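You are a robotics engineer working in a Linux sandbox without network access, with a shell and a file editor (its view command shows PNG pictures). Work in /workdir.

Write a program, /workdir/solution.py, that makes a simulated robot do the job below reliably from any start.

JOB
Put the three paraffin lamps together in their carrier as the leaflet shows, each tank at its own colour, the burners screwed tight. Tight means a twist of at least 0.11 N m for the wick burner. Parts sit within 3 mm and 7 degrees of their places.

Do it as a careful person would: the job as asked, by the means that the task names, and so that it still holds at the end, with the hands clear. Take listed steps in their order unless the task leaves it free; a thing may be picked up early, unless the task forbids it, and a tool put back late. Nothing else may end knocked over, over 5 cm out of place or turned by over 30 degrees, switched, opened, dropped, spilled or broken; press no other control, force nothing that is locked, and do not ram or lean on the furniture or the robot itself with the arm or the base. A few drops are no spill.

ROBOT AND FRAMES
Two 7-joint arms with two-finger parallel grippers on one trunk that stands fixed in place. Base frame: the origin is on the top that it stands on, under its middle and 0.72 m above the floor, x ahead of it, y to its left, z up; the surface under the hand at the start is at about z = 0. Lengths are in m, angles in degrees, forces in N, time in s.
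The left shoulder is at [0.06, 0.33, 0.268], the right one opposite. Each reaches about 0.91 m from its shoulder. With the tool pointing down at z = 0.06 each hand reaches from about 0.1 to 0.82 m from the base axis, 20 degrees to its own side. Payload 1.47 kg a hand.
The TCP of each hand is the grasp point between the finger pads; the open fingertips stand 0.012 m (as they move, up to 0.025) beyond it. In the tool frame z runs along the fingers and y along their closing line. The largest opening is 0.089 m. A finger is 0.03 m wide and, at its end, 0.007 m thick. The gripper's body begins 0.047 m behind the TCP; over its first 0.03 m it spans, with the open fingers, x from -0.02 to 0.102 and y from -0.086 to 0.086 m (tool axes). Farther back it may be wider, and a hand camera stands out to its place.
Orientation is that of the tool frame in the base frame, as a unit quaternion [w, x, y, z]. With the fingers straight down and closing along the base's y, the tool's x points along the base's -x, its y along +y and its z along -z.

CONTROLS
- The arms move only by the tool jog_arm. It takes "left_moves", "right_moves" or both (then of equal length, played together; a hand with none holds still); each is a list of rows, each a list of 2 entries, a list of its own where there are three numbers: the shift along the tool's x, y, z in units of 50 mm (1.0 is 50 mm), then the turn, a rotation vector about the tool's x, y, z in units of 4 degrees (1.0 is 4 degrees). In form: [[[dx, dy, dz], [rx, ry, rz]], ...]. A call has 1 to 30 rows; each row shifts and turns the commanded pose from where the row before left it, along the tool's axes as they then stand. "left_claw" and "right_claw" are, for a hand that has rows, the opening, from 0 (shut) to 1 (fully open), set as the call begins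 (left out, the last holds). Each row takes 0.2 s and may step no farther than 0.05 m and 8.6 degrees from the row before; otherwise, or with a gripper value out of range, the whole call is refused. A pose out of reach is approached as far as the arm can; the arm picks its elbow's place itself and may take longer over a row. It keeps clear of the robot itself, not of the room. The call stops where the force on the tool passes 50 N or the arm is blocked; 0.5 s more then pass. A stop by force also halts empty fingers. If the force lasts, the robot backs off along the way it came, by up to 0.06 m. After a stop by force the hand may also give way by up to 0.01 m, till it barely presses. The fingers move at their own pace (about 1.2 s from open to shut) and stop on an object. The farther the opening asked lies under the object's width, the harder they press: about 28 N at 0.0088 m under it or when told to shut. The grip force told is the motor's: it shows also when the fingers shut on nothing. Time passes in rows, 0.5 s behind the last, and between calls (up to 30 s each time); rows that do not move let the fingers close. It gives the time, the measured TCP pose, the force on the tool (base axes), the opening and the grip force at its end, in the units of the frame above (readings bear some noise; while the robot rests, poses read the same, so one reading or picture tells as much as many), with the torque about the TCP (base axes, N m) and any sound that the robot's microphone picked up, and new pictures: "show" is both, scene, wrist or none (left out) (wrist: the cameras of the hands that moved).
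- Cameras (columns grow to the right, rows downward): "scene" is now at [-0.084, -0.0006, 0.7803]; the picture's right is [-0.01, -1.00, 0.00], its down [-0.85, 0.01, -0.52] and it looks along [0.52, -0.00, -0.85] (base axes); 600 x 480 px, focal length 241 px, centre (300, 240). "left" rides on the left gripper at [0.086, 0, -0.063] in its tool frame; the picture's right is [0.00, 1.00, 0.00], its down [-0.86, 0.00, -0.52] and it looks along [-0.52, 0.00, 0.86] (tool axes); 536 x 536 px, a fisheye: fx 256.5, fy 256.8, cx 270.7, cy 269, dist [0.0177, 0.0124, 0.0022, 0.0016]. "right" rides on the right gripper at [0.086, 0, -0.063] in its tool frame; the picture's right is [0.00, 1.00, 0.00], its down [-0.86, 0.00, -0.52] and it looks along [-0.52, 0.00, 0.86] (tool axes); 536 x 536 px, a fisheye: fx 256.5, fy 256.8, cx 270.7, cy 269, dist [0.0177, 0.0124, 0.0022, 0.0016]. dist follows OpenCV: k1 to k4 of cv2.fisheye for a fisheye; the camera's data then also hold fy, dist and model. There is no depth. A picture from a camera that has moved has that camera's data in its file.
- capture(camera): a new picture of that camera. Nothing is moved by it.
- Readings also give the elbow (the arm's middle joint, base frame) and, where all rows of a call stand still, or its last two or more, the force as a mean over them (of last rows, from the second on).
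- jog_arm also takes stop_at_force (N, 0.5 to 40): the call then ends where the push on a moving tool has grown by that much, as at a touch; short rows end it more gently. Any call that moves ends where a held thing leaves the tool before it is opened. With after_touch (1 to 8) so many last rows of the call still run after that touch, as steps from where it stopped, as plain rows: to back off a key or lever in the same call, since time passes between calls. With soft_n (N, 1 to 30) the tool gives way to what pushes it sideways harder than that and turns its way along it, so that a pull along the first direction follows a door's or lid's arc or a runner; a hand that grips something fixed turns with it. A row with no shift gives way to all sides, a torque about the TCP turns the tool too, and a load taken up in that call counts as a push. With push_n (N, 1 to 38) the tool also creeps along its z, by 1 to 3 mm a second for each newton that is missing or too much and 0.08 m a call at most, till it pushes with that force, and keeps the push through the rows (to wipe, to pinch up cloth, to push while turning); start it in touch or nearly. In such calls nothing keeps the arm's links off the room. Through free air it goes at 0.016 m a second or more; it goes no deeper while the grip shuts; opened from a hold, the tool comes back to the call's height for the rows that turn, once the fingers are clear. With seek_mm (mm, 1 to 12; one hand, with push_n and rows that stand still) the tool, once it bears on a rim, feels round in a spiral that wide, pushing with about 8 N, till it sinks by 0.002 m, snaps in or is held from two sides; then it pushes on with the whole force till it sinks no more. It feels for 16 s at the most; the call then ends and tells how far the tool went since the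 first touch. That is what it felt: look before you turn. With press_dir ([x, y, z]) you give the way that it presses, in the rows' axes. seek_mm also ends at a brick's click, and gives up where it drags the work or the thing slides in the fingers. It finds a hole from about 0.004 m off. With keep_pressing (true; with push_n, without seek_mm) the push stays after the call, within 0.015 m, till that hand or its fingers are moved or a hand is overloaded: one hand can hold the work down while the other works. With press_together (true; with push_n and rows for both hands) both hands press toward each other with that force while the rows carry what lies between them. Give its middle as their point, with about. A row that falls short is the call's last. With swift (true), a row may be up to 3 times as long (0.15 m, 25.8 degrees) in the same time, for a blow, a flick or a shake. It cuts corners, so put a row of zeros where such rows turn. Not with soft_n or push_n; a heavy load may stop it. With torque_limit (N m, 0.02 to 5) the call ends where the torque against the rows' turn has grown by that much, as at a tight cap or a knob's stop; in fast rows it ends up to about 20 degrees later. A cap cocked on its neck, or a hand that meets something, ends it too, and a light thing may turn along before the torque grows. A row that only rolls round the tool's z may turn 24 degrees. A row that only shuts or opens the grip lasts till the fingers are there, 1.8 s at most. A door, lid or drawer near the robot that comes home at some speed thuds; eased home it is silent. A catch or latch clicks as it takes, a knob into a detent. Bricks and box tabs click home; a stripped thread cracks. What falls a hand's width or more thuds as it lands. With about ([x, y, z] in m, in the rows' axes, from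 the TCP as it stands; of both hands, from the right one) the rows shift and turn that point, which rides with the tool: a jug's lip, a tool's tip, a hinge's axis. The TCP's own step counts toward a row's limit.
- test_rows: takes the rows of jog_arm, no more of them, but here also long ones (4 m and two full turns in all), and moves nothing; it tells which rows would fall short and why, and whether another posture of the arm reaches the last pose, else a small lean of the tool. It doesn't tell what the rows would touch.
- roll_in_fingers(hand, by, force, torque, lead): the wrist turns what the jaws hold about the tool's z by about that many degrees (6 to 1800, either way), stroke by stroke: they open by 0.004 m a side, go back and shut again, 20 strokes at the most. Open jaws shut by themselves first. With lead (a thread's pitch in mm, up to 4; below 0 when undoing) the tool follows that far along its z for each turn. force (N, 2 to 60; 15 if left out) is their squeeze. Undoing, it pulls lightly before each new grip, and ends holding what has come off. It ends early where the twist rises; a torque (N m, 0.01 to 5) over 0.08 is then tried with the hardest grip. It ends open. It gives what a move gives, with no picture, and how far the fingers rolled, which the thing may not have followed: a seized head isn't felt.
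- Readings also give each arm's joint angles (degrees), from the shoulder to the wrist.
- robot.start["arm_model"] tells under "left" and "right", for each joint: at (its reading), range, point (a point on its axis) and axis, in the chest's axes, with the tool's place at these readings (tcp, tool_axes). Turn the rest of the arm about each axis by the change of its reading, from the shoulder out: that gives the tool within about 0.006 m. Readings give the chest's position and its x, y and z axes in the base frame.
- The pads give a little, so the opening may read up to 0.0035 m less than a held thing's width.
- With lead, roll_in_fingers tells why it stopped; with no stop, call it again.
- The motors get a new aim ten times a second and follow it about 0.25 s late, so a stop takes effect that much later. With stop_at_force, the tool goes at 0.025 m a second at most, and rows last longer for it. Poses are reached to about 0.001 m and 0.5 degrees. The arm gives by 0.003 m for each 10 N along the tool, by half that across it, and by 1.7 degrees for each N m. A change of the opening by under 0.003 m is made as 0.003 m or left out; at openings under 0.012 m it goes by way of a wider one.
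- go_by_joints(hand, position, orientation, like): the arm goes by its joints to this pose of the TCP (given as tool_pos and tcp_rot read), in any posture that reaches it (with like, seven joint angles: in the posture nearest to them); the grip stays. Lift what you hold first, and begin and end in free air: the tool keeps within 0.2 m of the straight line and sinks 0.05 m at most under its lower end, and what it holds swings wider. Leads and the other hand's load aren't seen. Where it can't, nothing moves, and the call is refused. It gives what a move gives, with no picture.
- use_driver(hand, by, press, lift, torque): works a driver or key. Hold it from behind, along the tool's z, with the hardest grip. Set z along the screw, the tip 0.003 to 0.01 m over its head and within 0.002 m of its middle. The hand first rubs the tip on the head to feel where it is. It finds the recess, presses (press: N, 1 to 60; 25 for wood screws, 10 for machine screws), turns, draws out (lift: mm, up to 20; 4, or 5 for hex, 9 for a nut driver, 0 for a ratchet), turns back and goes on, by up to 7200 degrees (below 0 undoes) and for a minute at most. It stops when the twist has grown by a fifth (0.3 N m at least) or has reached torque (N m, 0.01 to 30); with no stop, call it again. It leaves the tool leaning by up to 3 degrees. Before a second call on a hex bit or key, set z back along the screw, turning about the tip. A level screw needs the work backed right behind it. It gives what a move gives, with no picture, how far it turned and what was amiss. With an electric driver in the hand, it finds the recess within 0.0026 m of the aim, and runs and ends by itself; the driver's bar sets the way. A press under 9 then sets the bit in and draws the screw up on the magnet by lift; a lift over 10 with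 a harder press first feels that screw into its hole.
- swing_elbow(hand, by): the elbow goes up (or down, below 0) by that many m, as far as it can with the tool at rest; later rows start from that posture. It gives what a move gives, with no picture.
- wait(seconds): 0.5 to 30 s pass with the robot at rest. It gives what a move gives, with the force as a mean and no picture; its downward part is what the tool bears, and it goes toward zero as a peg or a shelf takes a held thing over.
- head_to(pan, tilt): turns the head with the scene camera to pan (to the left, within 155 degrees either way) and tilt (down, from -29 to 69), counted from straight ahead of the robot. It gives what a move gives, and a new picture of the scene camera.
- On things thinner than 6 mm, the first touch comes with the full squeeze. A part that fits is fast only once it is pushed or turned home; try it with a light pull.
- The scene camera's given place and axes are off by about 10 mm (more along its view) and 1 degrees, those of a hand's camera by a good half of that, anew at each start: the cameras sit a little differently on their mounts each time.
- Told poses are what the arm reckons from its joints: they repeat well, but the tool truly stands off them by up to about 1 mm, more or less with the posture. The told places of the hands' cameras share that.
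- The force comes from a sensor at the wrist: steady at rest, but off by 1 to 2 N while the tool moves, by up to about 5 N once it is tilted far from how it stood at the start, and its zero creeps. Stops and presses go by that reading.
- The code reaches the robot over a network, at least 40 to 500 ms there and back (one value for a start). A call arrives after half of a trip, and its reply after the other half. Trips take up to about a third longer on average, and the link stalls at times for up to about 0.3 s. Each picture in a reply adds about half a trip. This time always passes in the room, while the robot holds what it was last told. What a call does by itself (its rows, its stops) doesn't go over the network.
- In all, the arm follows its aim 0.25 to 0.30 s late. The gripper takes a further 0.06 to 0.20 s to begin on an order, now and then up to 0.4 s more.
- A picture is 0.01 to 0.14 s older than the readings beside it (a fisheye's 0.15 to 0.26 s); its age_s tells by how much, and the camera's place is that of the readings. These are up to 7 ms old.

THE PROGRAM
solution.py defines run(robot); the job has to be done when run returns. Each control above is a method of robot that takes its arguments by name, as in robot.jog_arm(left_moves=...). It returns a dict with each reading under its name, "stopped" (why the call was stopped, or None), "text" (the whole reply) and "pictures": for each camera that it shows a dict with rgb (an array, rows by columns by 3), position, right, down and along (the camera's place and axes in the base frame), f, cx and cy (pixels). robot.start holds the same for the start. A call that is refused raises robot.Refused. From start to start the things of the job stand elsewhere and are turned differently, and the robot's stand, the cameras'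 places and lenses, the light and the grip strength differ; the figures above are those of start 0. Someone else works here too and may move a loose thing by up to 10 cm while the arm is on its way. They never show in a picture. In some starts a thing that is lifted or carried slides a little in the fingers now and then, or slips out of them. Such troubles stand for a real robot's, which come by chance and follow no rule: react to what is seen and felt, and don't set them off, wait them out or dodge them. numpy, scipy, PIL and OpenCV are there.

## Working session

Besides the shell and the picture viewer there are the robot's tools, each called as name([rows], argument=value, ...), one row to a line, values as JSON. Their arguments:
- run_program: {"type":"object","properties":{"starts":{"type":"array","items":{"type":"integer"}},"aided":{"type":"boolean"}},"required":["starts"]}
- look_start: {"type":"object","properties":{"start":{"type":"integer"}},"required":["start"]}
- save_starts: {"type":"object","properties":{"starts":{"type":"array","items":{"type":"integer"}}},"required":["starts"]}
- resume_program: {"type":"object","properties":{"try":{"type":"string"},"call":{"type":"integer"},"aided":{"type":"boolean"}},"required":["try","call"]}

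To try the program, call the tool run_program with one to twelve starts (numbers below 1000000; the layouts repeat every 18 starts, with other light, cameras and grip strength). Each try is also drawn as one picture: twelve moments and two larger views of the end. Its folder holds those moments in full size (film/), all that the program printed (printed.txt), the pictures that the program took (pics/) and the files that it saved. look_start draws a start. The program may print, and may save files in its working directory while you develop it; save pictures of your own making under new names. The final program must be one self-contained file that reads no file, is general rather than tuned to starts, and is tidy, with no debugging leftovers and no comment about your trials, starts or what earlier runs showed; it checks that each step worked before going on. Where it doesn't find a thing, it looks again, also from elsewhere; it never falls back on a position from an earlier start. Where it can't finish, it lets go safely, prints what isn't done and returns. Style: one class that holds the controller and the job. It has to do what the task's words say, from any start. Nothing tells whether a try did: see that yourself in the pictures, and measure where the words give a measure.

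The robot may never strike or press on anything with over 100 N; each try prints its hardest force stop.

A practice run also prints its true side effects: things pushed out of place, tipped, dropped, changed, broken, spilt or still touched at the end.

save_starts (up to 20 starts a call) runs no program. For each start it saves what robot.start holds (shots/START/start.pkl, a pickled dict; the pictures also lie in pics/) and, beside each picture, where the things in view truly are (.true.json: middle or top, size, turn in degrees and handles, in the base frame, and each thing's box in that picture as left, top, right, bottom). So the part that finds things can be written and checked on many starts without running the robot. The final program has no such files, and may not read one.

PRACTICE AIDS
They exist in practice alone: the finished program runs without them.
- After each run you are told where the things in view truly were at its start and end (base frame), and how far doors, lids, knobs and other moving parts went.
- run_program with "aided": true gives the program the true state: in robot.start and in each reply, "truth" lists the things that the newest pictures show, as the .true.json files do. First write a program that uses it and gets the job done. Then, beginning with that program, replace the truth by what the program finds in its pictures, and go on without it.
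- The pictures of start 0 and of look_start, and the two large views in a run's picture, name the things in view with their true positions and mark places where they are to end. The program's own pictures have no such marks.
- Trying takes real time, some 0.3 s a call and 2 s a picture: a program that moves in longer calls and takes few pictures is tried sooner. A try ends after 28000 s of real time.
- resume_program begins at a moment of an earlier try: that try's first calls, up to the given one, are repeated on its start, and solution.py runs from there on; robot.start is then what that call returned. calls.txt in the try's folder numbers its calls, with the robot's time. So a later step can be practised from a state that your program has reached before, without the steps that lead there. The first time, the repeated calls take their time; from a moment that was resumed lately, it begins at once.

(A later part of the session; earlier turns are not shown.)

View /workdir/view/a.png

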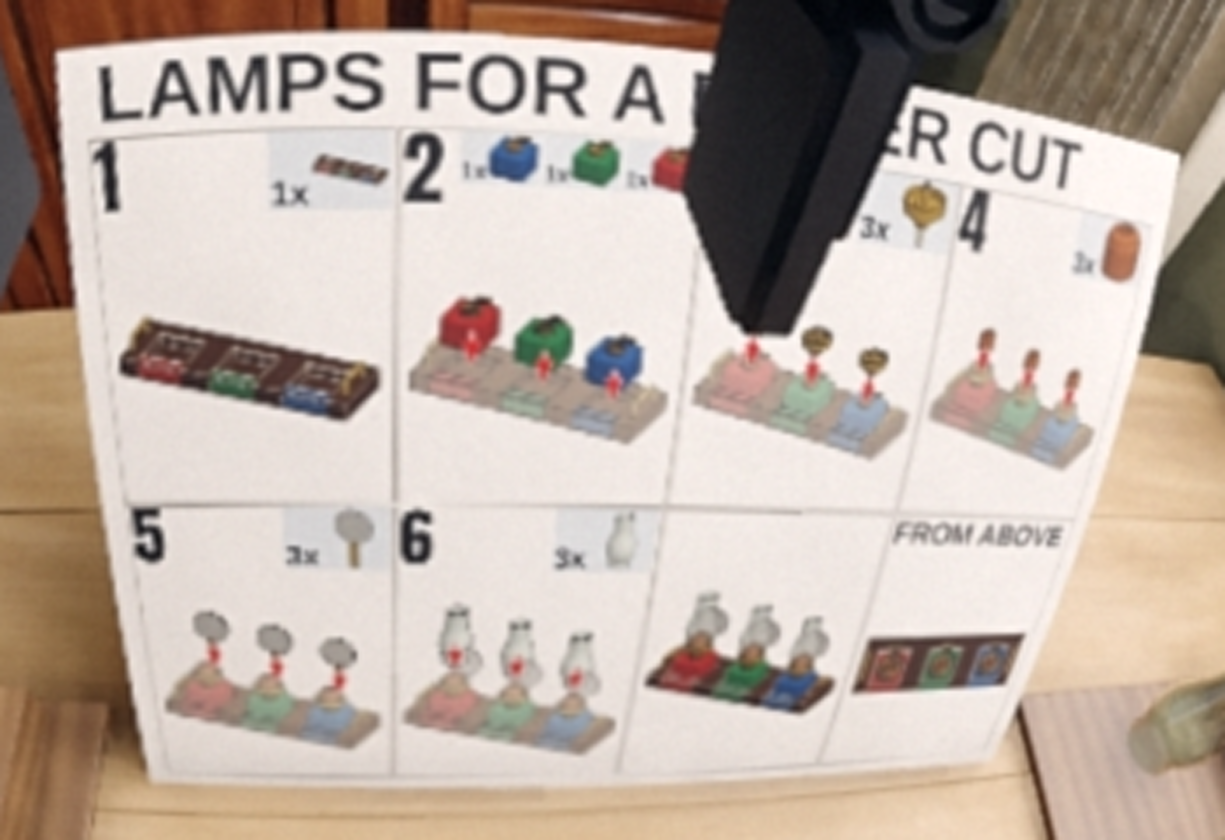

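View /workdir/view/b.png

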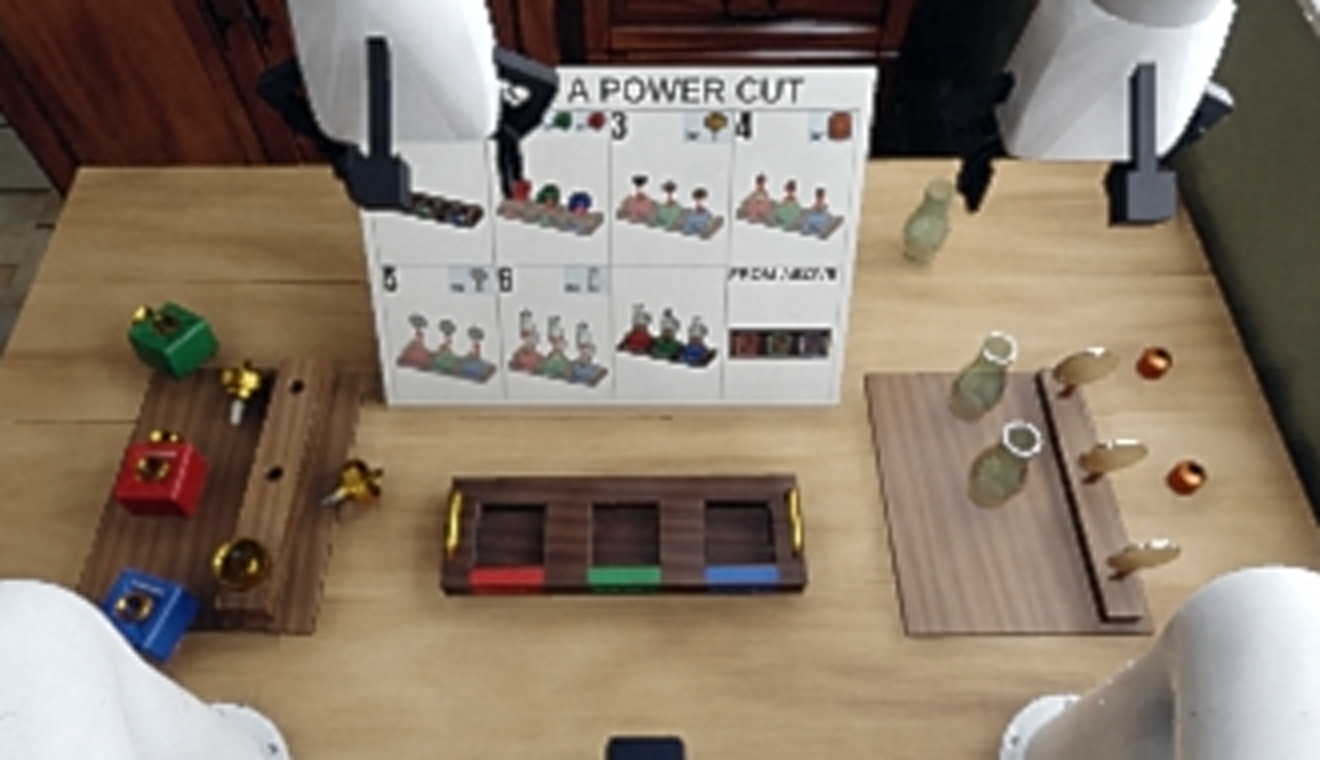

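View /workdir/view/sheet0.png

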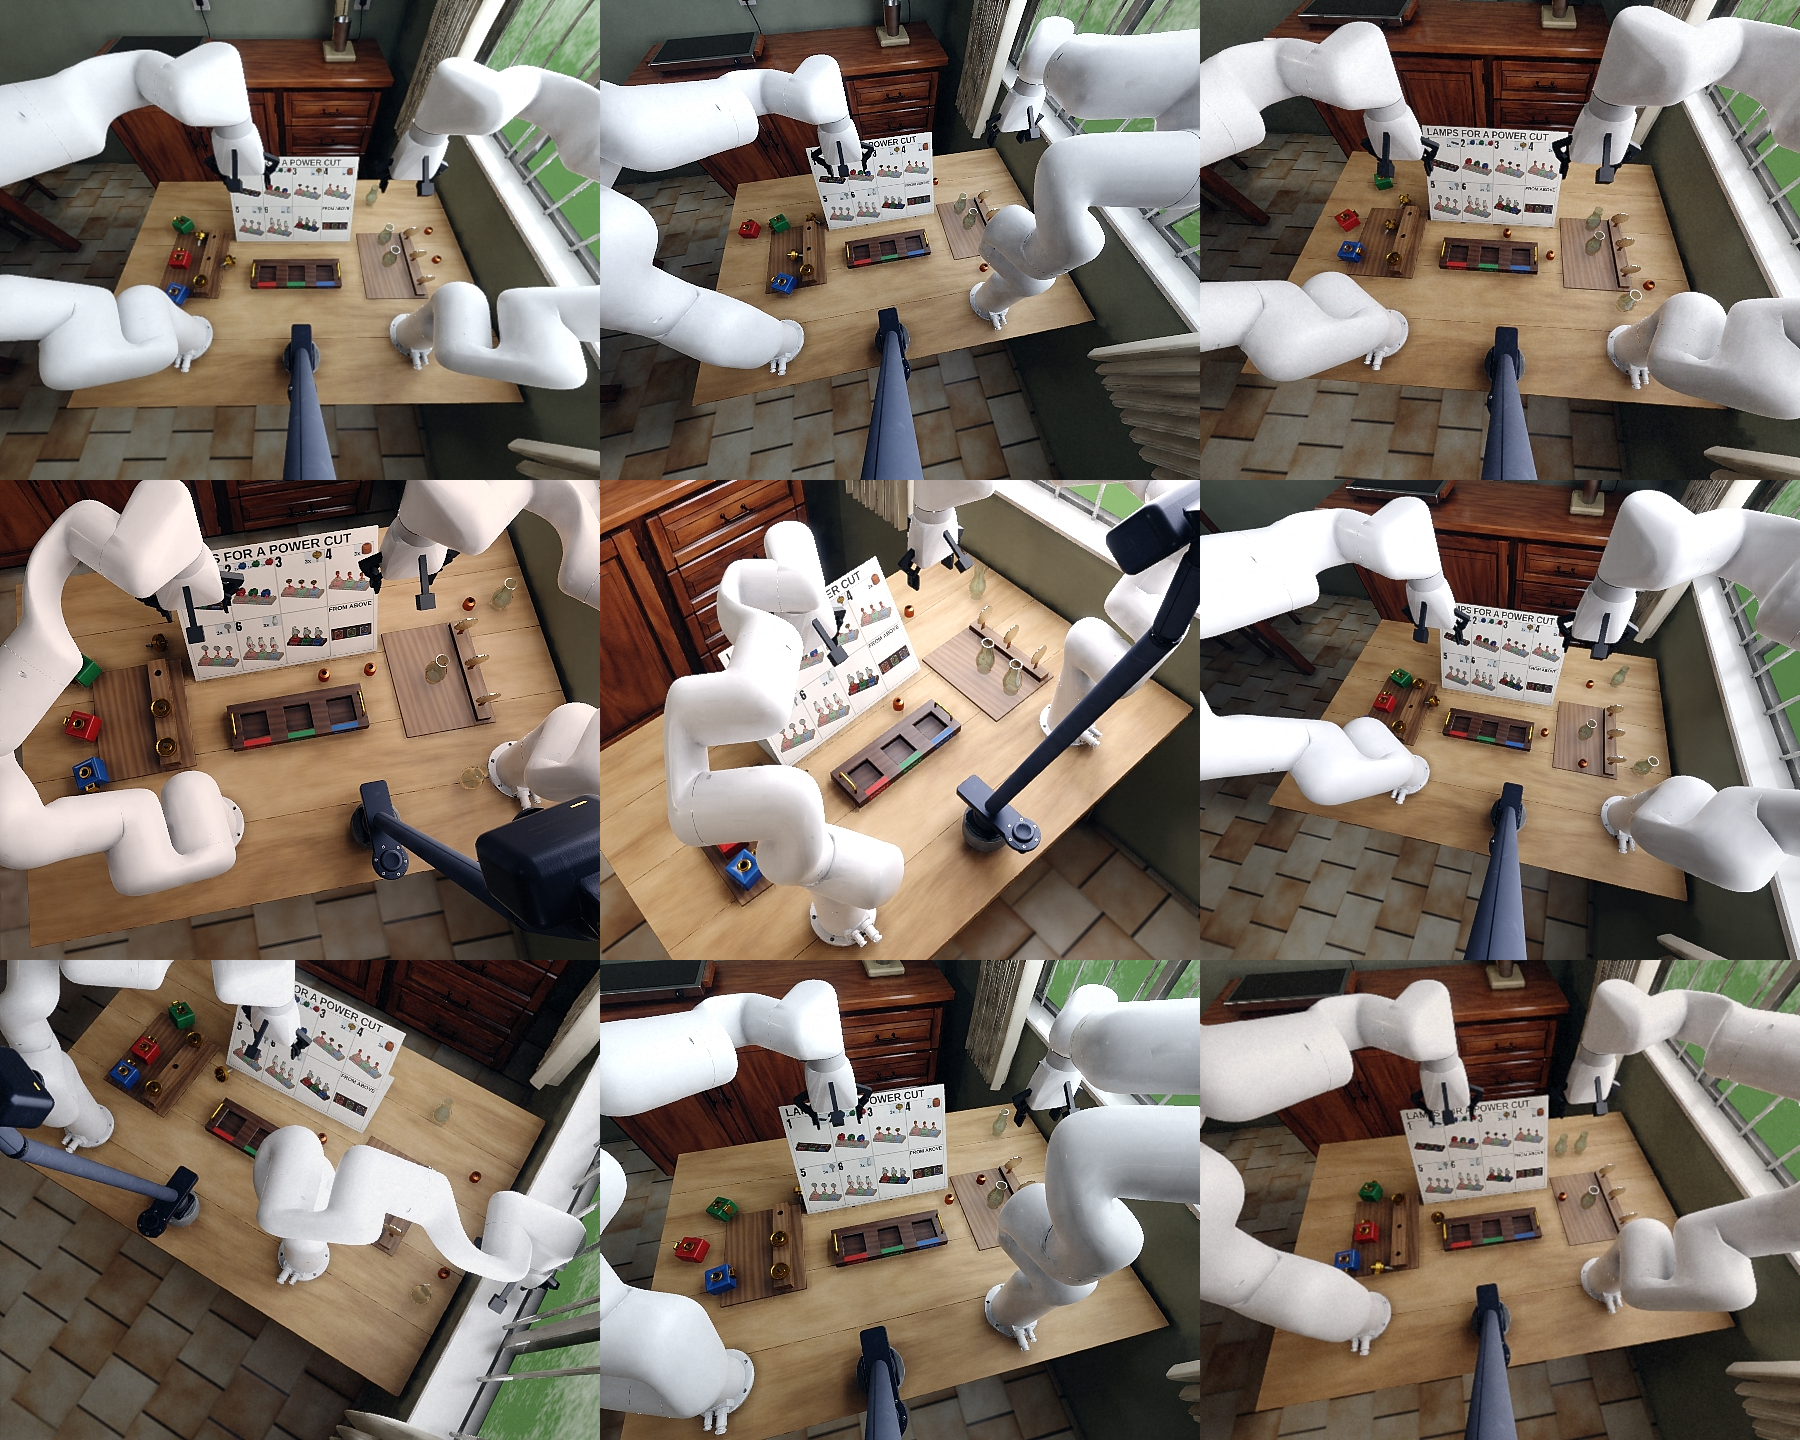

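View /workdir/view/sheet1.png

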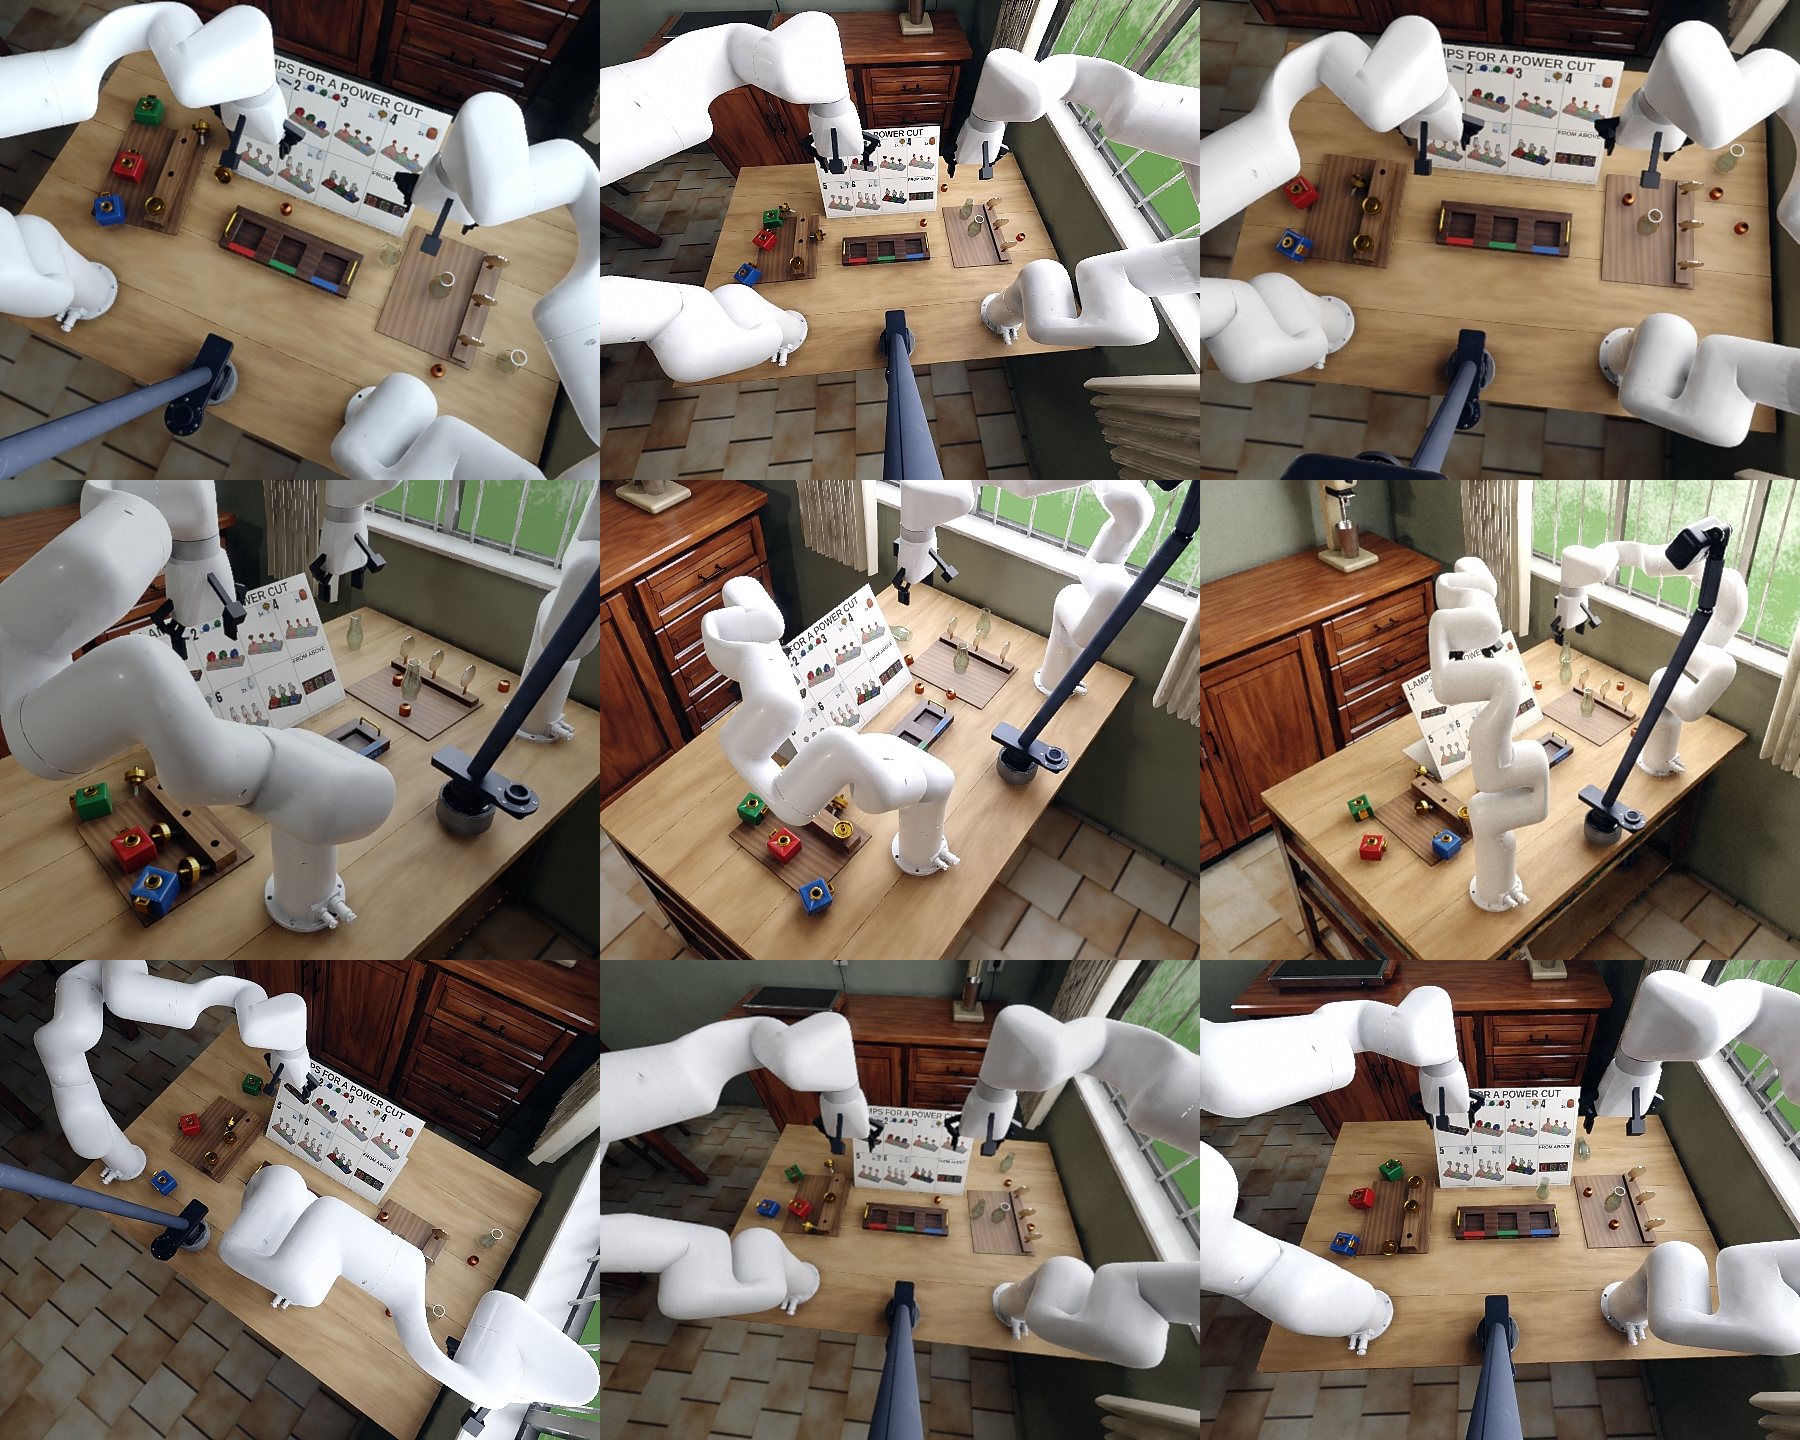

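```bash
cd /workdir; python3 - <<'E'
import pickle,numpy as np
np.set_printoptions(precision=4,suppress=True,linewidth=200)
for s in range(18):
    d=pickle.load(open(f'shots/{s}/start.pkl','rb'))
    p=d['pictures']
    print(s,list(p),p['scene']['position'],p['scene']['f'],p['scene']['rgb'].shape, 'L',p['left']['f'],p['left']['fy'],p['left']['cx'],p['left']['cy'],p['left']['dist'],p['left']['rgb'].shape,'R',p['right']['f'],p['right']['cx'],p['right']['cy'], d['left_joint angles'],d['right_joint angles'])
E
```

```text
0 ['scene', 'right', 'left'] [-0.084  -0.0006  0.7803] 241.1 (480, 600, 3) L 256.5 256.8 270.7 269.0 [0.0177 0.0124 0.0022 0.0016] (536, 536, 3) R 256.5 270.7 269.0 [61.2, -24.1, -22.9, 121.3, -9.2, 81.3, -138.4] [71.7, -46.3, -42.0, 130.5, -29.0, 87.7, -138.8]
1 ['scene', 'right', 'left'] [-0.0869 -0.012   0.7784] 231.7 (480, 600, 3) L 256.5 256.8 270.7 269.0 [0.0177 0.0124 0.0022 0.0016] (536, 536, 3) R 256.5 270.7 269.0 [29.4, 2.7, 5.9, 107.1, -0.3, 70.3, -144.6] [-63.2, -13.3, 42.5, 116.8, 9.4, 73.3, 155.9]
2 ['scene', 'right', 'left'] [-0.0861  0.0047  0.7783] 270.4 (480, 600, 3) L 256.5 256.8 270.7 269.0 [0.0177 0.0124 0.0022 0.0016] (536, 536, 3) R 256.5 270.7 269.0 [34.8, -30.2, -17.5, 132.0, -8.9, 77.2, -158.4] [59.6, -27.9, -22.4, 123.5, -10.4, 82.8, -139.0]
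3 ['scene', 'right', 'left'] [-0.1242  0.1818  1.2079] 568.3 (480, 600, 3) L 256.5 256.8 270.7 269.0 [0.0177 0.0124 0.0022 0.0016] (536, 536, 3) R 256.5 270.7 269.0 [82.1, -50.8, -42.8, 122.5, -32.3, 97.9, -133.2] [48.3, -16.1, -10.2, 117.1, -2.9, 78.8, -140.9]
4 ['scene', 'right', 'left'] [-0.3395  0.5231  1.22  ] 632.6 (480, 600, 3) L 256.5 256.8 270.7 269.0 [0.0177 0.0124 0.0022 0.0016] (536, 536, 3) R 256.5 270.7 269.0 [61.1, -22.9, -22.7, 122.5, -8.9, 78.9, -138.3] [79.1, -35.1, -47.1, 125.4, -25.3, 81.0, -138.0]
5 ['scene', 'right', 'left'] [-0.0906  0.0134  0.7753] 238.3 (480, 600, 3) L 256.5 256.8 270.7 269.0 [0.0177 0.0124 0.0022 0.0016] (536, 536, 3) R 256.5 270.7 269.0 [34.4, -31.2, -17.9, 133.7, -9.4, 76.3, -158.7] [47.6, -19.3, -11.0, 119.7, -3.6, 79.2, -142.0]
6 ['scene', 'right', 'left'] [-0.229  -0.4767  1.4465] 598.1 (480, 600, 3) L 256.5 256.8 270.7 269.0 [0.0177 0.0124 0.0022 0.0016] (536, 536, 3) R 256.5 270.7 269.0 [44.1, 4.9, 5.4, 102.4, -0.5, 72.7, -130.3] [-74.4, -15.0, 2.5, 123.1, 0.7, 71.9, 107.8]
7 ['scene', 'right', 'left'] [-0.0822 -0.0178  0.7843] 311.8 (480, 600, 3) L 256.5 256.8 270.7 269.0 [0.0177 0.0124 0.0022 0.0016] (536, 536, 3) R 256.5 270.7 269.0 [19.8, 20.1, 20.5, 86.9, -7.2, 74.3, -139.0] [-70.7, -17.5, 43.3, 126.3, 13.0, 66.9, 146.1]
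8 ['scene', 'right', 'left'] [-0.0861 -0.0103  0.7789] 266.7 (480, 600, 3) L 256.5 256.8 270.7 269.0 [0.0177 0.0124 0.0022 0.0016] (536, 536, 3) R 256.5 270.7 269.0 [23.7, 4.2, 13.3, 101.2, -1.0, 74.7, -142.7] [67.9, -30.7, -52.7, 124.3, -24.7, 76.8, -154.6]
9 ['scene', 'right', 'left'] [-0.0324 -0.2094  1.1024] 544.1 (480, 600, 3) L 256.5 256.8 270.7 269.0 [0.0177 0.0124 0.0022 0.0016] (536, 536, 3) R 256.5 270.7 269.0 [40.2, -9.3, 0.2, 115.3, 0.0, 74.1, -139.6] [71.0, -48.7, -40.7, 130.0, -29.4, 90.7, -139.0]
10 ['scene', 'right', 'left'] [-0.0869 -0.005   0.7776] 245.8 (480, 600, 3) L 256.5 256.8 270.7 269.0 [0.0177 0.0124 0.0022 0.0016] (536, 536, 3) R 256.5 270.7 269.0 [48.6, -16.1, -10.4, 113.8, -2.9, 82.1, -141.0] [77.0, -39.2, -46.9, 130.2, -28.0, 80.2, -137.5]
11 ['scene', 'right', 'left'] [-0.0191 -0.076   1.1512] 522.1 (480, 600, 3) L 256.5 256.8 270.7 269.0 [0.0177 0.0124 0.0022 0.0016] (536, 536, 3) R 256.5 270.7 269.0 [48.1, -15.2, -9.8, 119.3, -2.6, 75.7, -140.7] [74.0, -43.6, -41.0, 124.0, -27.1, 91.5, -139.0]
12 ['scene', 'right', 'left'] [-0.3128  0.6534  0.7187] 545.3 (480, 600, 3) L 256.5 256.8 270.7 269.0 [0.0177 0.0124 0.0022 0.0016] (536, 536, 3) R 256.5 270.7 269.0 [78.6, -51.4, -45.4, 131.0, -33.9, 90.3, -134.0] [29.8, -5.6, -0.5, 118.7, 0.0, 66.9, -150.8]
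13 ['scene', 'right', 'left'] [-0.2883  0.8719  1.1685] 592.0 (480, 600, 3) L 256.5 256.8 270.7 269.0 [0.0177 0.0124 0.0022 0.0016] (536, 536, 3) R 256.5 270.7 269.0 [-91.0, 45.1, 110.3, 120.5, -42.3, 81.5, -145.8] [45.8, -14.9, -7.5, 117.0, -2.0, 77.7, -141.1]
14 ['scene', 'right', 'left'] [-0.6818  1.0186  1.2855] 659.4 (480, 600, 3) L 256.5 256.8 270.7 269.0 [0.0177 0.0124 0.0022 0.0016] (536, 536, 3) R 256.5 270.7 269.0 [26.5, 5.4, 11.5, 93.0, -1.1, 81.6, -141.8] [71.8, -40.0, -62.6, 126.2, -35.9, 77.6, -155.3]
15 ['scene', 'right', 'left'] [-0.1033 -0.4707  1.1525] 408.2 (480, 600, 3) L 256.5 256.8 270.7 269.0 [0.0177 0.0124 0.0022 0.0016] (536, 536, 3) R 256.5 270.7 269.0 [31.5, 14.2, 12.0, 100.1, -3.2, 66.2, -135.6] [-79.4, -15.2, -8.0, 112.5, -2.1, 82.5, 93.1]
16 ['scene', 'right', 'left'] [-0.0833  0.0063  0.7812] 240.2 (480, 600, 3) L 256.5 256.8 270.7 269.0 [0.0177 0.0124 0.0022 0.0016] (536, 536, 3) R 256.5 270.7 269.0 [61.7, -31.2, -24.7, 126.9, -12.6, 82.1, -138.1] [59.7, -25.7, -21.9, 120.7, -9.4, 83.4, -139.1]
17 ['scene', 'right', 'left'] [-0.083  -0.0027  0.7813] 295.5 (480, 600, 3) L 256.5 256.8 270.7 269.0 [0.0177 0.0124 0.0022 0.0016] (536, 536, 3) R 256.5 270.7 269.0 [26.8, -4.6, 3.5, 113.1, 0.3, 71.5, -149.8] [72.6, -44.4, -41.1, 126.7, -27.4, 89.7, -139.3]
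```

```bash
cd /workdir; cat > dev/base.py <<'E'
import math, time, json, pickle
import numpy as np, cv2
from scipy.spatial.transform import Rotation as Rot
np.set_printoptions(precision=4,suppress=True,linewidth=200)
def rz(a): return Rot.from_euler('z',a,degrees=True).as_matrix()
def ry(a): return Rot.from_euler('y',a,degrees=True).as_matrix()
def rx(a): return Rot.from_euler('x',a,degrees=True).as_matrix()
DOWN=np.diag([-1.,1,-1])
def down(yaw=0,pitch=0): return rz(yaw)@DOWN@ry(pitch)
def q2m(q): return Rot.from_quat([q[1],q[2],q[3],q[0]]).as_matrix()
def m2q(R):
    q=Rot.from_matrix(R).as_quat(); return [float(q[3]),float(q[0]),float(q[1]),float(q[2])]
class B:
    def __init__(s,robot):
        s.r=robot; s.last=robot.start; s.n=0; s.truth=robot.start.get('truth')
    def pose(s,h): return np.array(s.last[h+'_tool_pos']),q2m(s.last[h+'_tcp_rot'])
    def call(s,name,**k):
        o=getattr(s.r,name)(**k)
        if 'left_tool_pos' in o: s.last=o
        if o.get('stopped'): print('STOPPED',name,o['stopped'])
        return o
    def rows(s,h,p,R,step=0.045,ang=8.0):
        p0,R0=s.pose(h); p=np.array(p,float)
        rv=Rot.from_matrix(R0.T@R).as_rotvec()
        n=max(1,math.ceil(np.linalg.norm(p-p0)/step),math.ceil(np.degrees(np.linalg.norm(rv))/ang))
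        out=[]
        for i in range(n):
            Ri=R0@Rot.from_rotvec(rv*i/n).as_matrix()
            out.append([(Ri.T@(p-p0)/n/0.05).tolist(),(np.degrees(rv)/n/4).tolist()])
        return out
    def move(s,h,p,R=None,claw=None,step=0.045,ang=8.0,**k):
        if R is None: R=s.pose(h)[1]
        rows=s.rows(h,p,R,step,ang)
        while rows:
            a={h+'_moves':rows[:30]}; rows=rows[30:]
            if claw is not None: a[h+'_claw']=claw
            o=s.call('jog_arm',**a,**k)
            if o.get('stopped'): break
        q,Q=s.pose(h)
        e=q-np.array(p); ea=np.degrees(Rot.from_matrix(R.T@Q).magnitude())
        if np.linalg.norm(e)>0.002 or ea>1: print('  off',h,e,ea)
        return o
    def claw(s,h,w,**k):
        return s.call('jog_arm',**{h+'_moves':[[[0,0,0],[0,0,0]]],h+'_claw':float(np.clip(w/0.089,0,1))},**k)
    def go(s,h,p,R,like=None):
        a=dict(hand=h,position=[float(v) for v in p],orientation=m2q(R))
        if like is not None: a['like']=[float(v) for v in like]
        return s.call('go_by_joints',**a)
    def snap(s,cam,tag=''):
        o=s.call('capture',camera=cam)
        pic=o['pictures'][cam]
        d={k:v for k,v in o.items() if k!='pictures'}; d['pic']=pic; d['last']={k:v for k,v in s.last.items() if k not in('pictures','arm_model')}
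        pickle.dump(d,open(f's{s.n:03d}_{cam}_{tag}.pkl','wb')); s.n+=1
        return pic
    def view(s,h,target,dist,yaw,pitch,tag=''):
        R=down(yaw,pitch); al=R@np.array([-0.518,0,0.855]); c=np.array(target)-al*dist
        p=c-R@np.array([0.086,0,-0.063])
        s.move(h,p,R); print(tag,p,s.last[h+'_joint angles'])
        return s.snap(h,tag)
E
cat > dev/ex1.py <<'E'
def run(robot):
    b=B(robot)
    print(robot.start.keys()); print(robot.start['truth'])
    o=b.call('capture',camera='left'); print(o.keys()); print(o['text'])
    o=b.move('left',[0.30,0.10,0.30],down(0)); print(o['text'])
    # leaflet
    for i,(y,z,x) in enumerate([(0.12,0.14,0.48),(0.0,0.14,0.48),(-0.09,0.14,0.48),(-0.09,0.05,0.43),(0.0,0.05,0.43),(0.12,0.05,0.43)]):
        if i==0: b.move('right',[0.35,-0.40,0.30],down(0))
        b.view('left',[x,y,z],0.17,0,0,f'leaf{i}')
    b.move('left',[0.30,0.10,0.2],down(0))
    b.view('left',[0.26,0.10,0.02],0.2,0,20,'car0')
    b.view('left',[0.26,0.015,0.02],0.2,0,20,'car1')
    b.move('left',[0.30,0.10,0.25],down(0))
    b.move('left',[0.35,0.35,0.2],down(0))
    b.view('left',[0.314,0.414,0.04],0.17,0,0,'red0')
    b.view('left',[0.314,0.414,0.04],0.16,0,28,'red1')
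    b.view('left',[0.314,0.414,0.04],0.17,60,0,'red2')
    b.view('left',[0.314,0.414,0.04],0.17,90,-15,'red3')
    b.move('left',[0.35,0.35,0.2],down(0))
    b.view('left',[0.305,0.252,0.02],0.16,0,0,'bur0')
    b.view('left',[0.305,0.252,0.02],0.15,0,28,'bur1')
    b.view('left',[0.305,0.252,0.02],0.16,90,0,'bur2')
    b.move('left',[0.35,0.35,0.2],down(0))
    b.view('left',[0.403,0.367,0.02],0.16,0,0,'bur3')
    b.view('left',[0.403,0.367,0.02],0.15,60,20,'bur4')
    b.move('left',[0.35,0.35,0.2],down(0))
    b.view('left',[0.221,0.318,0.06],0.15,0,28,'bur5')
    b.move('left',[0.35,0.35,0.25],down(0))
    b.view('right',[0.3,-0.303,0.06],0.22,0,0,'chim0')
    b.view('right',[0.3,-0.303,0.09],0.17,0,28,'chim1')
    b.move('right',[0.40,-0.40,0.25],down(0))
    b.view('right',[0.387,-0.387,0.07],0.21,0,0,'refl0')
    b.move('right',[0.43,-0.49,0.2],down(0))
    b.view('right',[0.433,-0.49,0.02],0.16,0,0,'dome0')
    b.view('right',[0.433,-0.49,0.02],0.15,0,28,'dome1')
    b.move('right',[0.45,-0.45,0.25],down(0))
    b.view('right',[0.58,-0.29,0.06],0.22,0,-20,'chim2')
E
cat dev/base.py dev/ex1.py > solution.py
```

```text
(no output)
```

run_program(starts=[0], aided=true)

```text
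start 0: the program ran to its end; ended at 74 s after 61 calls; force stops 0; side effects: none; picture: runs/003_start0/film.png
truly, at the start (base frame, m): lamp carrier middle [0.26, 0.015, 0.026], turned -90.0 degrees; red lamp tank middle [0.314, 0.414, 0.031], turned -92.0 degrees; flame dome middle [0.192, -0.513, 0.013], turned -21.0 degrees; glass chimney middle [0.58, -0.29, 0.048], turned 160.0 degrees; reflector middle [0.211, -0.387, 0.055], turned -90.0 degrees; green lamp tank middle [0.462, 0.446, 0.028], turned -31.0 degrees; flame dome middle [0.433, -0.49, 0.013], turned 162.0 degrees; glass chimney middle [0.3, -0.303, 0.056], turned -90.0 degrees; reflector middle [0.299, -0.387, 0.055], turned -90.0 degrees; blue lamp tank middle [0.182, 0.399, 0.031], turned 72.0 degrees; flame dome middle [0.311, -0.483, 0.013], turned 126.0 degrees; glass chimney middle [0.388, -0.303, 0.056], turned -90.0 degrees; reflector middle [0.387, -0.387, 0.055], turned -90.0 degrees; wick burner middle [0.221, 0.318, 0.041], turned -92.0 degrees; wick burner middle [0.305, 0.252, 0.019], turned 115.0 degrees; wick burner middle [0.403, 0.367, 0.024], turned 145.0 degrees
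truly, at the end (base frame, m): lamp carrier middle [0.26, 0.015, 0.026], turned -90.0 degrees; red lamp tank middle [0.314, 0.414, 0.031], turned -92.0 degrees; glass chimney middle [0.58, -0.29, 0.048], turned 160.0 degrees; reflector middle [0.211, -0.387, 0.055], turned -90.0 degrees; green lamp tank middle [0.462, 0.446, 0.028], turned -31.0 degrees; flame dome middle [0.433, -0.49, 0.013], turned 162.0 degrees; glass chimney middle [0.3, -0.303, 0.056], turned -90.0 degrees; reflector middle [0.299, -0.387, 0.055], turned -90.0 degrees; blue lamp tank middle [0.182, 0.399, 0.031], turned 72.0 degrees; flame dome middle [0.311, -0.483, 0.013], turned 126.0 degrees; glass chimney middle [0.388, -0.303, 0.056], turned -90.0 degrees; reflector middle [0.387, -0.387, 0.055], turned -90.0 degrees; wick burner middle [0.221, 0.318, 0.041], turned -92.0 degrees; wick burner middle [0.305, 0.252, 0.019], turned 115.0 degrees; wick burner middle [0.403, 0.367, 0.024], turned 145.0 degrees; burner board middle [0.311, 0.366, 0.019], turned -92.0 degrees
ight_joint angles: [71.7, -46.4, -42.0, 130.5, -29.0, 87.7, -138.8]
right_elbow: [0.0352, -0.5171, 0.4981]
left joints allow a turn about the tool's z of: [110.0, -360.0]
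chest position: [0.0, 0.0001, 0.268]
chest axes: [[1.0, 0.0, 0.0], [0.0, 1.0, 0.0], [0.0, 0.0, 1.0]]
head pan, tilt: [-0.5, 58.6]
leaf0 [0.4779 0.12   0.2223] [57.7, 0.0, -31.0, 117.9, 0.0, 62.1, -153.3]
leaf1 [0.4779 0.     0.2223] [60.1, 13.2, -24.3, 102.7, 6.0, 65.3, -146.1]
leaf2 [ 0.4779 -0.09    0.2223] [63.5, 26.0, -23.5, 85.5, 10.6, 70.7, -141.4]
leaf3 [ 0.4279 -0.09    0.1324] [69.2, 24.2, -23.2, 103.4, 11.4, 54.7, -138.9]
leaf4 [0.4279 0.     0.1324] [66.1, 12.3, -25.2, 119.9, 7.0, 49.1, -143.2]
leaf5 [0.4279 0.12   0.1324] [59.1, -1.1, -29.5, 135.1, -0.6, 45.8, -150.0]
car0 [0.2804 0.1    0.1275] [69.1, -10.1, -30.4, 143.1, 8.8, 61.2, -145.6]
car1 [0.2804 0.015  0.1275] [72.8, 2.8, -26.0, 130.7, 17.9, 62.3, -143.7]
red0 [0.3119 0.414  0.1224] [35.4, -53.1, -55.5, 161.5, -46.9, 64.9, -161.8]
red1 [0.3514 0.414  0.1037] [83.3, -31.9, -91.4, 134.2, -32.1, 79.6, -164.2]
red2 [0.313  0.4122 0.1224] [28.3, -46.2, -48.9, 162.6, -39.6, 59.0, -106.5]
red3 [0.314  0.3907 0.119 ] [24.0, -38.3, -28.8, 166.2, -40.3, 56.0, -64.1]
bur0 [0.3081 0.252  0.0938] [59.8, -40.0, -48.7, 166.3, -39.3, 50.0, -133.7]
bur1 [0.343  0.252  0.0737] [115.1, -16.5, -103.5, 139.3, -9.7, 64.6, -158.7]
bur2 [0.305  0.2551 0.0938] [42.7, -34.0, -30.6, 168.6, -24.2, 44.3, -55.7]
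bur3 [0.4061 0.367  0.0938] [70.0, -38.2, -77.4, 148.4, -48.8, 53.5, -149.6]
bur4 [0.4181 0.3931 0.0785] [82.1, -34.1, -98.4, 136.3, -23.2, 55.8, -117.8]
bur5 [0.259  0.318  0.1137] [66.7, -40.4, -64.3, 153.4, -27.2, 79.8, -148.7]
chim0 [ 0.272  -0.303   0.1851] [54.6, -70.9, -38.8, 162.8, -36.5, 84.5, -136.1]
chim1 [ 0.3368 -0.303   0.1637] [85.2, -36.7, -73.8, 134.9, -23.8, 86.9, -148.7]
refl0 [ 0.3642 -0.387   0.1865] [56.8, -57.5, -56.4, 147.6, -45.9, 78.3, -150.3]
STOPPED jog_arm stopped in row 3 (right hand): the arm was blocked; the commanded pose is now the measured one
  off right [-0.0243  0.0348 -0.0087] 1.3014539612285498
STOPPED jog_arm stopped in row 2 (right hand): the arm was blocked; the commanded pose is now the measured one
  off right [-0.0292  0.0315  0.0879] 1.9612999964173752
dome0 [ 0.4361 -0.49    0.0938] [59.9, -49.4, -67.6, 136.7, -47.3, 75.6, -162.4]
dome1 [ 0.471  -0.49    0.0737] [110.7, -51.1, -113.7, 102.6, -45.3, 90.9, -165.8]
chim2 [ 0.5109 -0.29    0.168 ] [81.9, -34.8, -74.1, 140.5, -57.3, 42.5, -133.4]
```

```bash
cd /workdir; ls runs/003_start0 runs/003_start0/pics | head -120; head -c 6000 runs/003_start0/printed.txt | tail -c 3500; cat runs/003_start0/calls.txt | cut -c1-250 | tail -22
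```

```text
runs/003_start0:
calls.txt
film
film.png
pics
printed.txt
s000_left_leaf0.pkl
s001_left_leaf1.pkl
s002_left_leaf2.pkl
s003_left_leaf3.pkl
s004_left_leaf4.pkl
s005_left_leaf5.pkl
s006_left_car0.pkl
s007_left_car1.pkl
s008_left_red0.pkl
s009_left_red1.pkl
s010_left_red2.pkl
s011_left_red3.pkl
s012_left_bur0.pkl
s013_left_bur1.pkl
s014_left_bur2.pkl
s015_left_bur3.pkl
s016_left_bur4.pkl
s017_left_bur5.pkl
s018_right_chim0.pkl
s019_right_chim1.pkl
s020_right_refl0.pkl
s021_right_dome0.pkl
s022_right_dome1.pkl
s023_right_chim2.pkl
solution.py

runs/003_start0/pics:
000_left.json
000_left.png
000_right.json
000_right.png
000_scene.json
000_scene.png
001_left.json
001_left.png
006_left.json
006_left.png
008_left.json
008_left.png
010_left.json
010_left.png
013_left.json
013_left.png
015_left.json
015_left.png
017_left.json
017_left.png
021_left.json
021_left.png
023_left.json
023_left.png
028_left.json
028_left.png
030_left.json
030_left.png
033_left.json
033_left.png
035_left.json
035_left.png
039_left.json
039_left.png
041_left.json
041_left.png
044_left.json
044_left.png
047_left.json
047_left.png
050_left.json
050_left.png
053_left.json
053_left.png
057_right.json
057_right.png
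059_right.json
059_right.png
063_right.json
063_right.png
066_right.json
066_right.png
069_right.json
069_right.png
072_right.json
072_right.png
ck burner', 'centre': [0.221, 0.318, 0.041], 'size': [0.043, 0.043, 0.06], 'yaw': -92.0, 'tilt': 0, 'foot_top_z': [0.011, 0.071]}, {'name': 'wick burner', 'centre': [0.305, 0.252, 0.019], 'size': [0.043, 0.043, 0.06], 'yaw': 115.0, 'tilt': 74, 'foot_top_z': [-0.01, 0.048]}, {'name': 'wick burner', 'centre': [0.403, 0.367, 0.024], 'size': [0.043, 0.043, 0.06], 'yaw': 145.0, 'tilt': 62, 'foot_top_z': [-0.012, 0.061]}]
dict_keys(['stopped', 'text', 'taken', 'truth', 'pictures'])
taken
clock: 1.3
left_tool_pos: [0.3003, 0.1, 0.2996]
left_tcp_rot: [0.001, 0.0, 1.0, 0.0]
left_contact_force: [-0.1, 0.1, 0.0]
left_ft_torque: [-0.01, -0.02, 0.01]
left_gripper_width: 0.0887
left_finger_force: 0.1
left_joint angles: [62.8, -29.9, -15.0, 132.0, -7.7, 77.2, -128.6]
left_elbow: [0.025, 0.4271, 0.5469]
right_tool_pos: [0.3769, -0.268, 0.306]
right_tcp_rot: [0.0, 0.0, 1.0, 0.0]
right_contact_force: [0.0, -0.1, 0.1]
right_ft_torque: [0.01, 0.0, 0.0]
right_gripper_width: 0.0887
right_finger_force: 0.1
right_joint angles: [71.7, -46.4, -42.0, 130.5, -29.0, 87.7, -138.8]
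right_elbow: [0.0352, -0.5171, 0.4981]
left joints allow a turn about the tool's z of: [110.0, -360.0]
chest position: [0.0, 0.0001, 0.268]
chest axes: [[1.0, 0.0, 0.0], [0.0, 1.0, 0.0], [0.0, 0.0, 1.0]]
head pan, tilt: [-0.5, 58.6]
leaf0 [0.4779 0.12   0.2223] [57.7, 0.0, -31.0, 117.9, 0.0, 62.1, -153.3]
leaf1 [0.4779 0.     0.2223] [60.1, 13.2, -24.3, 102.7, 6.0, 65.3, -146.1]
leaf2 [ 0.4779 -0.09    0.2223] [63.5, 26.0, -23.5, 85.5, 10.6, 70.7, -141.4]
leaf3 [ 0.4279 -0.09    0.1324] [69.2, 24.2, -23.2, 103.4, 11.4, 54.7, -138.9]
leaf4 [0.4279 0.     0.1324] [66.1, 12.3, -25.2, 119.9, 7.0, 49.1, -143.2]
leaf5 [0.4279 0.12   0.1324] [59.1, -1.1, -29.5, 135.1, -0.6, 45.8, -150.0]
car0 [0.2804 0.1    0.1275] [69.1, -10.1, -30.4, 143.1, 8.8, 61.2, -145.6]
car1 [0.2804 0.015  0.1275] [72.8, 2.8, -26.0, 130.7, 17.9, 62.3, -143.7]
red0 [0.3119 0.414  0.1224] [35.4, -53.1, -55.5, 161.5, -46.9, 64.9, -161.8]
red1 [0.3514 0.414  0.1037] [83.3, -31.9, -91.4, 134.2, -32.1, 79.6, -164.2]
red2 [0.313  0.4122 0.1224] [28.3, -46.2, -48.9, 162.6, -39.6, 59.0, -106.5]
red3 [0.314  0.3907 0.119 ] [24.0, -38.3, -28.8, 166.2, -40.3, 56.0, -64.1]
bur0 [0.3081 0.252  0.0938] [59.8, -40.0, -48.7, 166.3, -39.3, 50.0, -133.7]
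bur1 [0.343  0.252  0.0737] [115.1, -16.5, -103.5, 139.3, -9.7, 64.6, -158.7]
bur2 [0.305  0.2551 0.0938] [42.7, -34.0, -30.6, 168.6, -24.2, 44.3, -55.7]
bur3 [0.4061 0.367  0.0938] [70.0, -38.2, -77.4, 148.4, -48.8, 53.5, -149.6]
bur4 [0.4181 0.3931 0.0785] [82.1, -34.1, -98.4, 136.3, -23.2, 55.8, -117.8]
bur5 [0.259  0.318  0.1137] [66.7, -40.4, -64.3, 153.4, -27.2, 79.8, -148.7]
chim0 [ 0.272  -0.303   0.1851] [54.6, -70.9, -38.8, 162.8, -36.5, 84.5, -136.1]
chim1 [ 0.3368 -0.303   0.1637] [85.2, -36.7, -73.8, 134.9, -23.8, 86.9, -148.7]
refl0 [ 0.3642 -0.387   0.1865] [56.8, -57.5, -56.4, 147.6, -45.9, 78.3, -150.3]
STOPPED jog_arm stopped in row 3 (right hand): the arm was blocked; the commanded pose is now the measured one
  off right [-0.0243  0.0348 -0.0087] 1.3014539612285498
STOPPED jog_arm stopped in row 2 (right hand): the arm was blocked; the commanded pose is now the measured one
  off right [-0.0292  0.0315  0.0879] 1.9612999964173752
dome0 [ 0.4361 -0.49    0.0938] [59.9, -49.4, -67.6, 136.7, -47.3, 75.6, -162.4]
dome1 [ 0.471  -0.49    0.0737] [110.7, -51.1, -113.7, 102.6, -45.3, 90.9, -165.8]
chim2 [ 0.5109 -0.29    0.168 ] [81.9, -34.8, -74.1, 140.5, -57.3, 42.5, -133.4]
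40 49.4 s capture
41 51.8 s jog_arm
42 51.9 s capture
43 54.3 s jog_arm
44 55.8 s jog_arm
45 55.9 s capture
46 57.7 s jog_arm
47 60.0 s jog_arm
48 60.1 s capture
49 61.7 s jog_arm
50 61.8 s capture
51 63.5 s jog_arm
52 64.6 s jog_arm
53 64.7 s capture
54 66.2 s jog_arm
55 67.9 s jog_arm
56 68.1 s capture
57 69.7 s jog_arm
58 69.8 s capture
59 71.7 s jog_arm
60 73.4 s jog_arm
61 73.5 s capture
```

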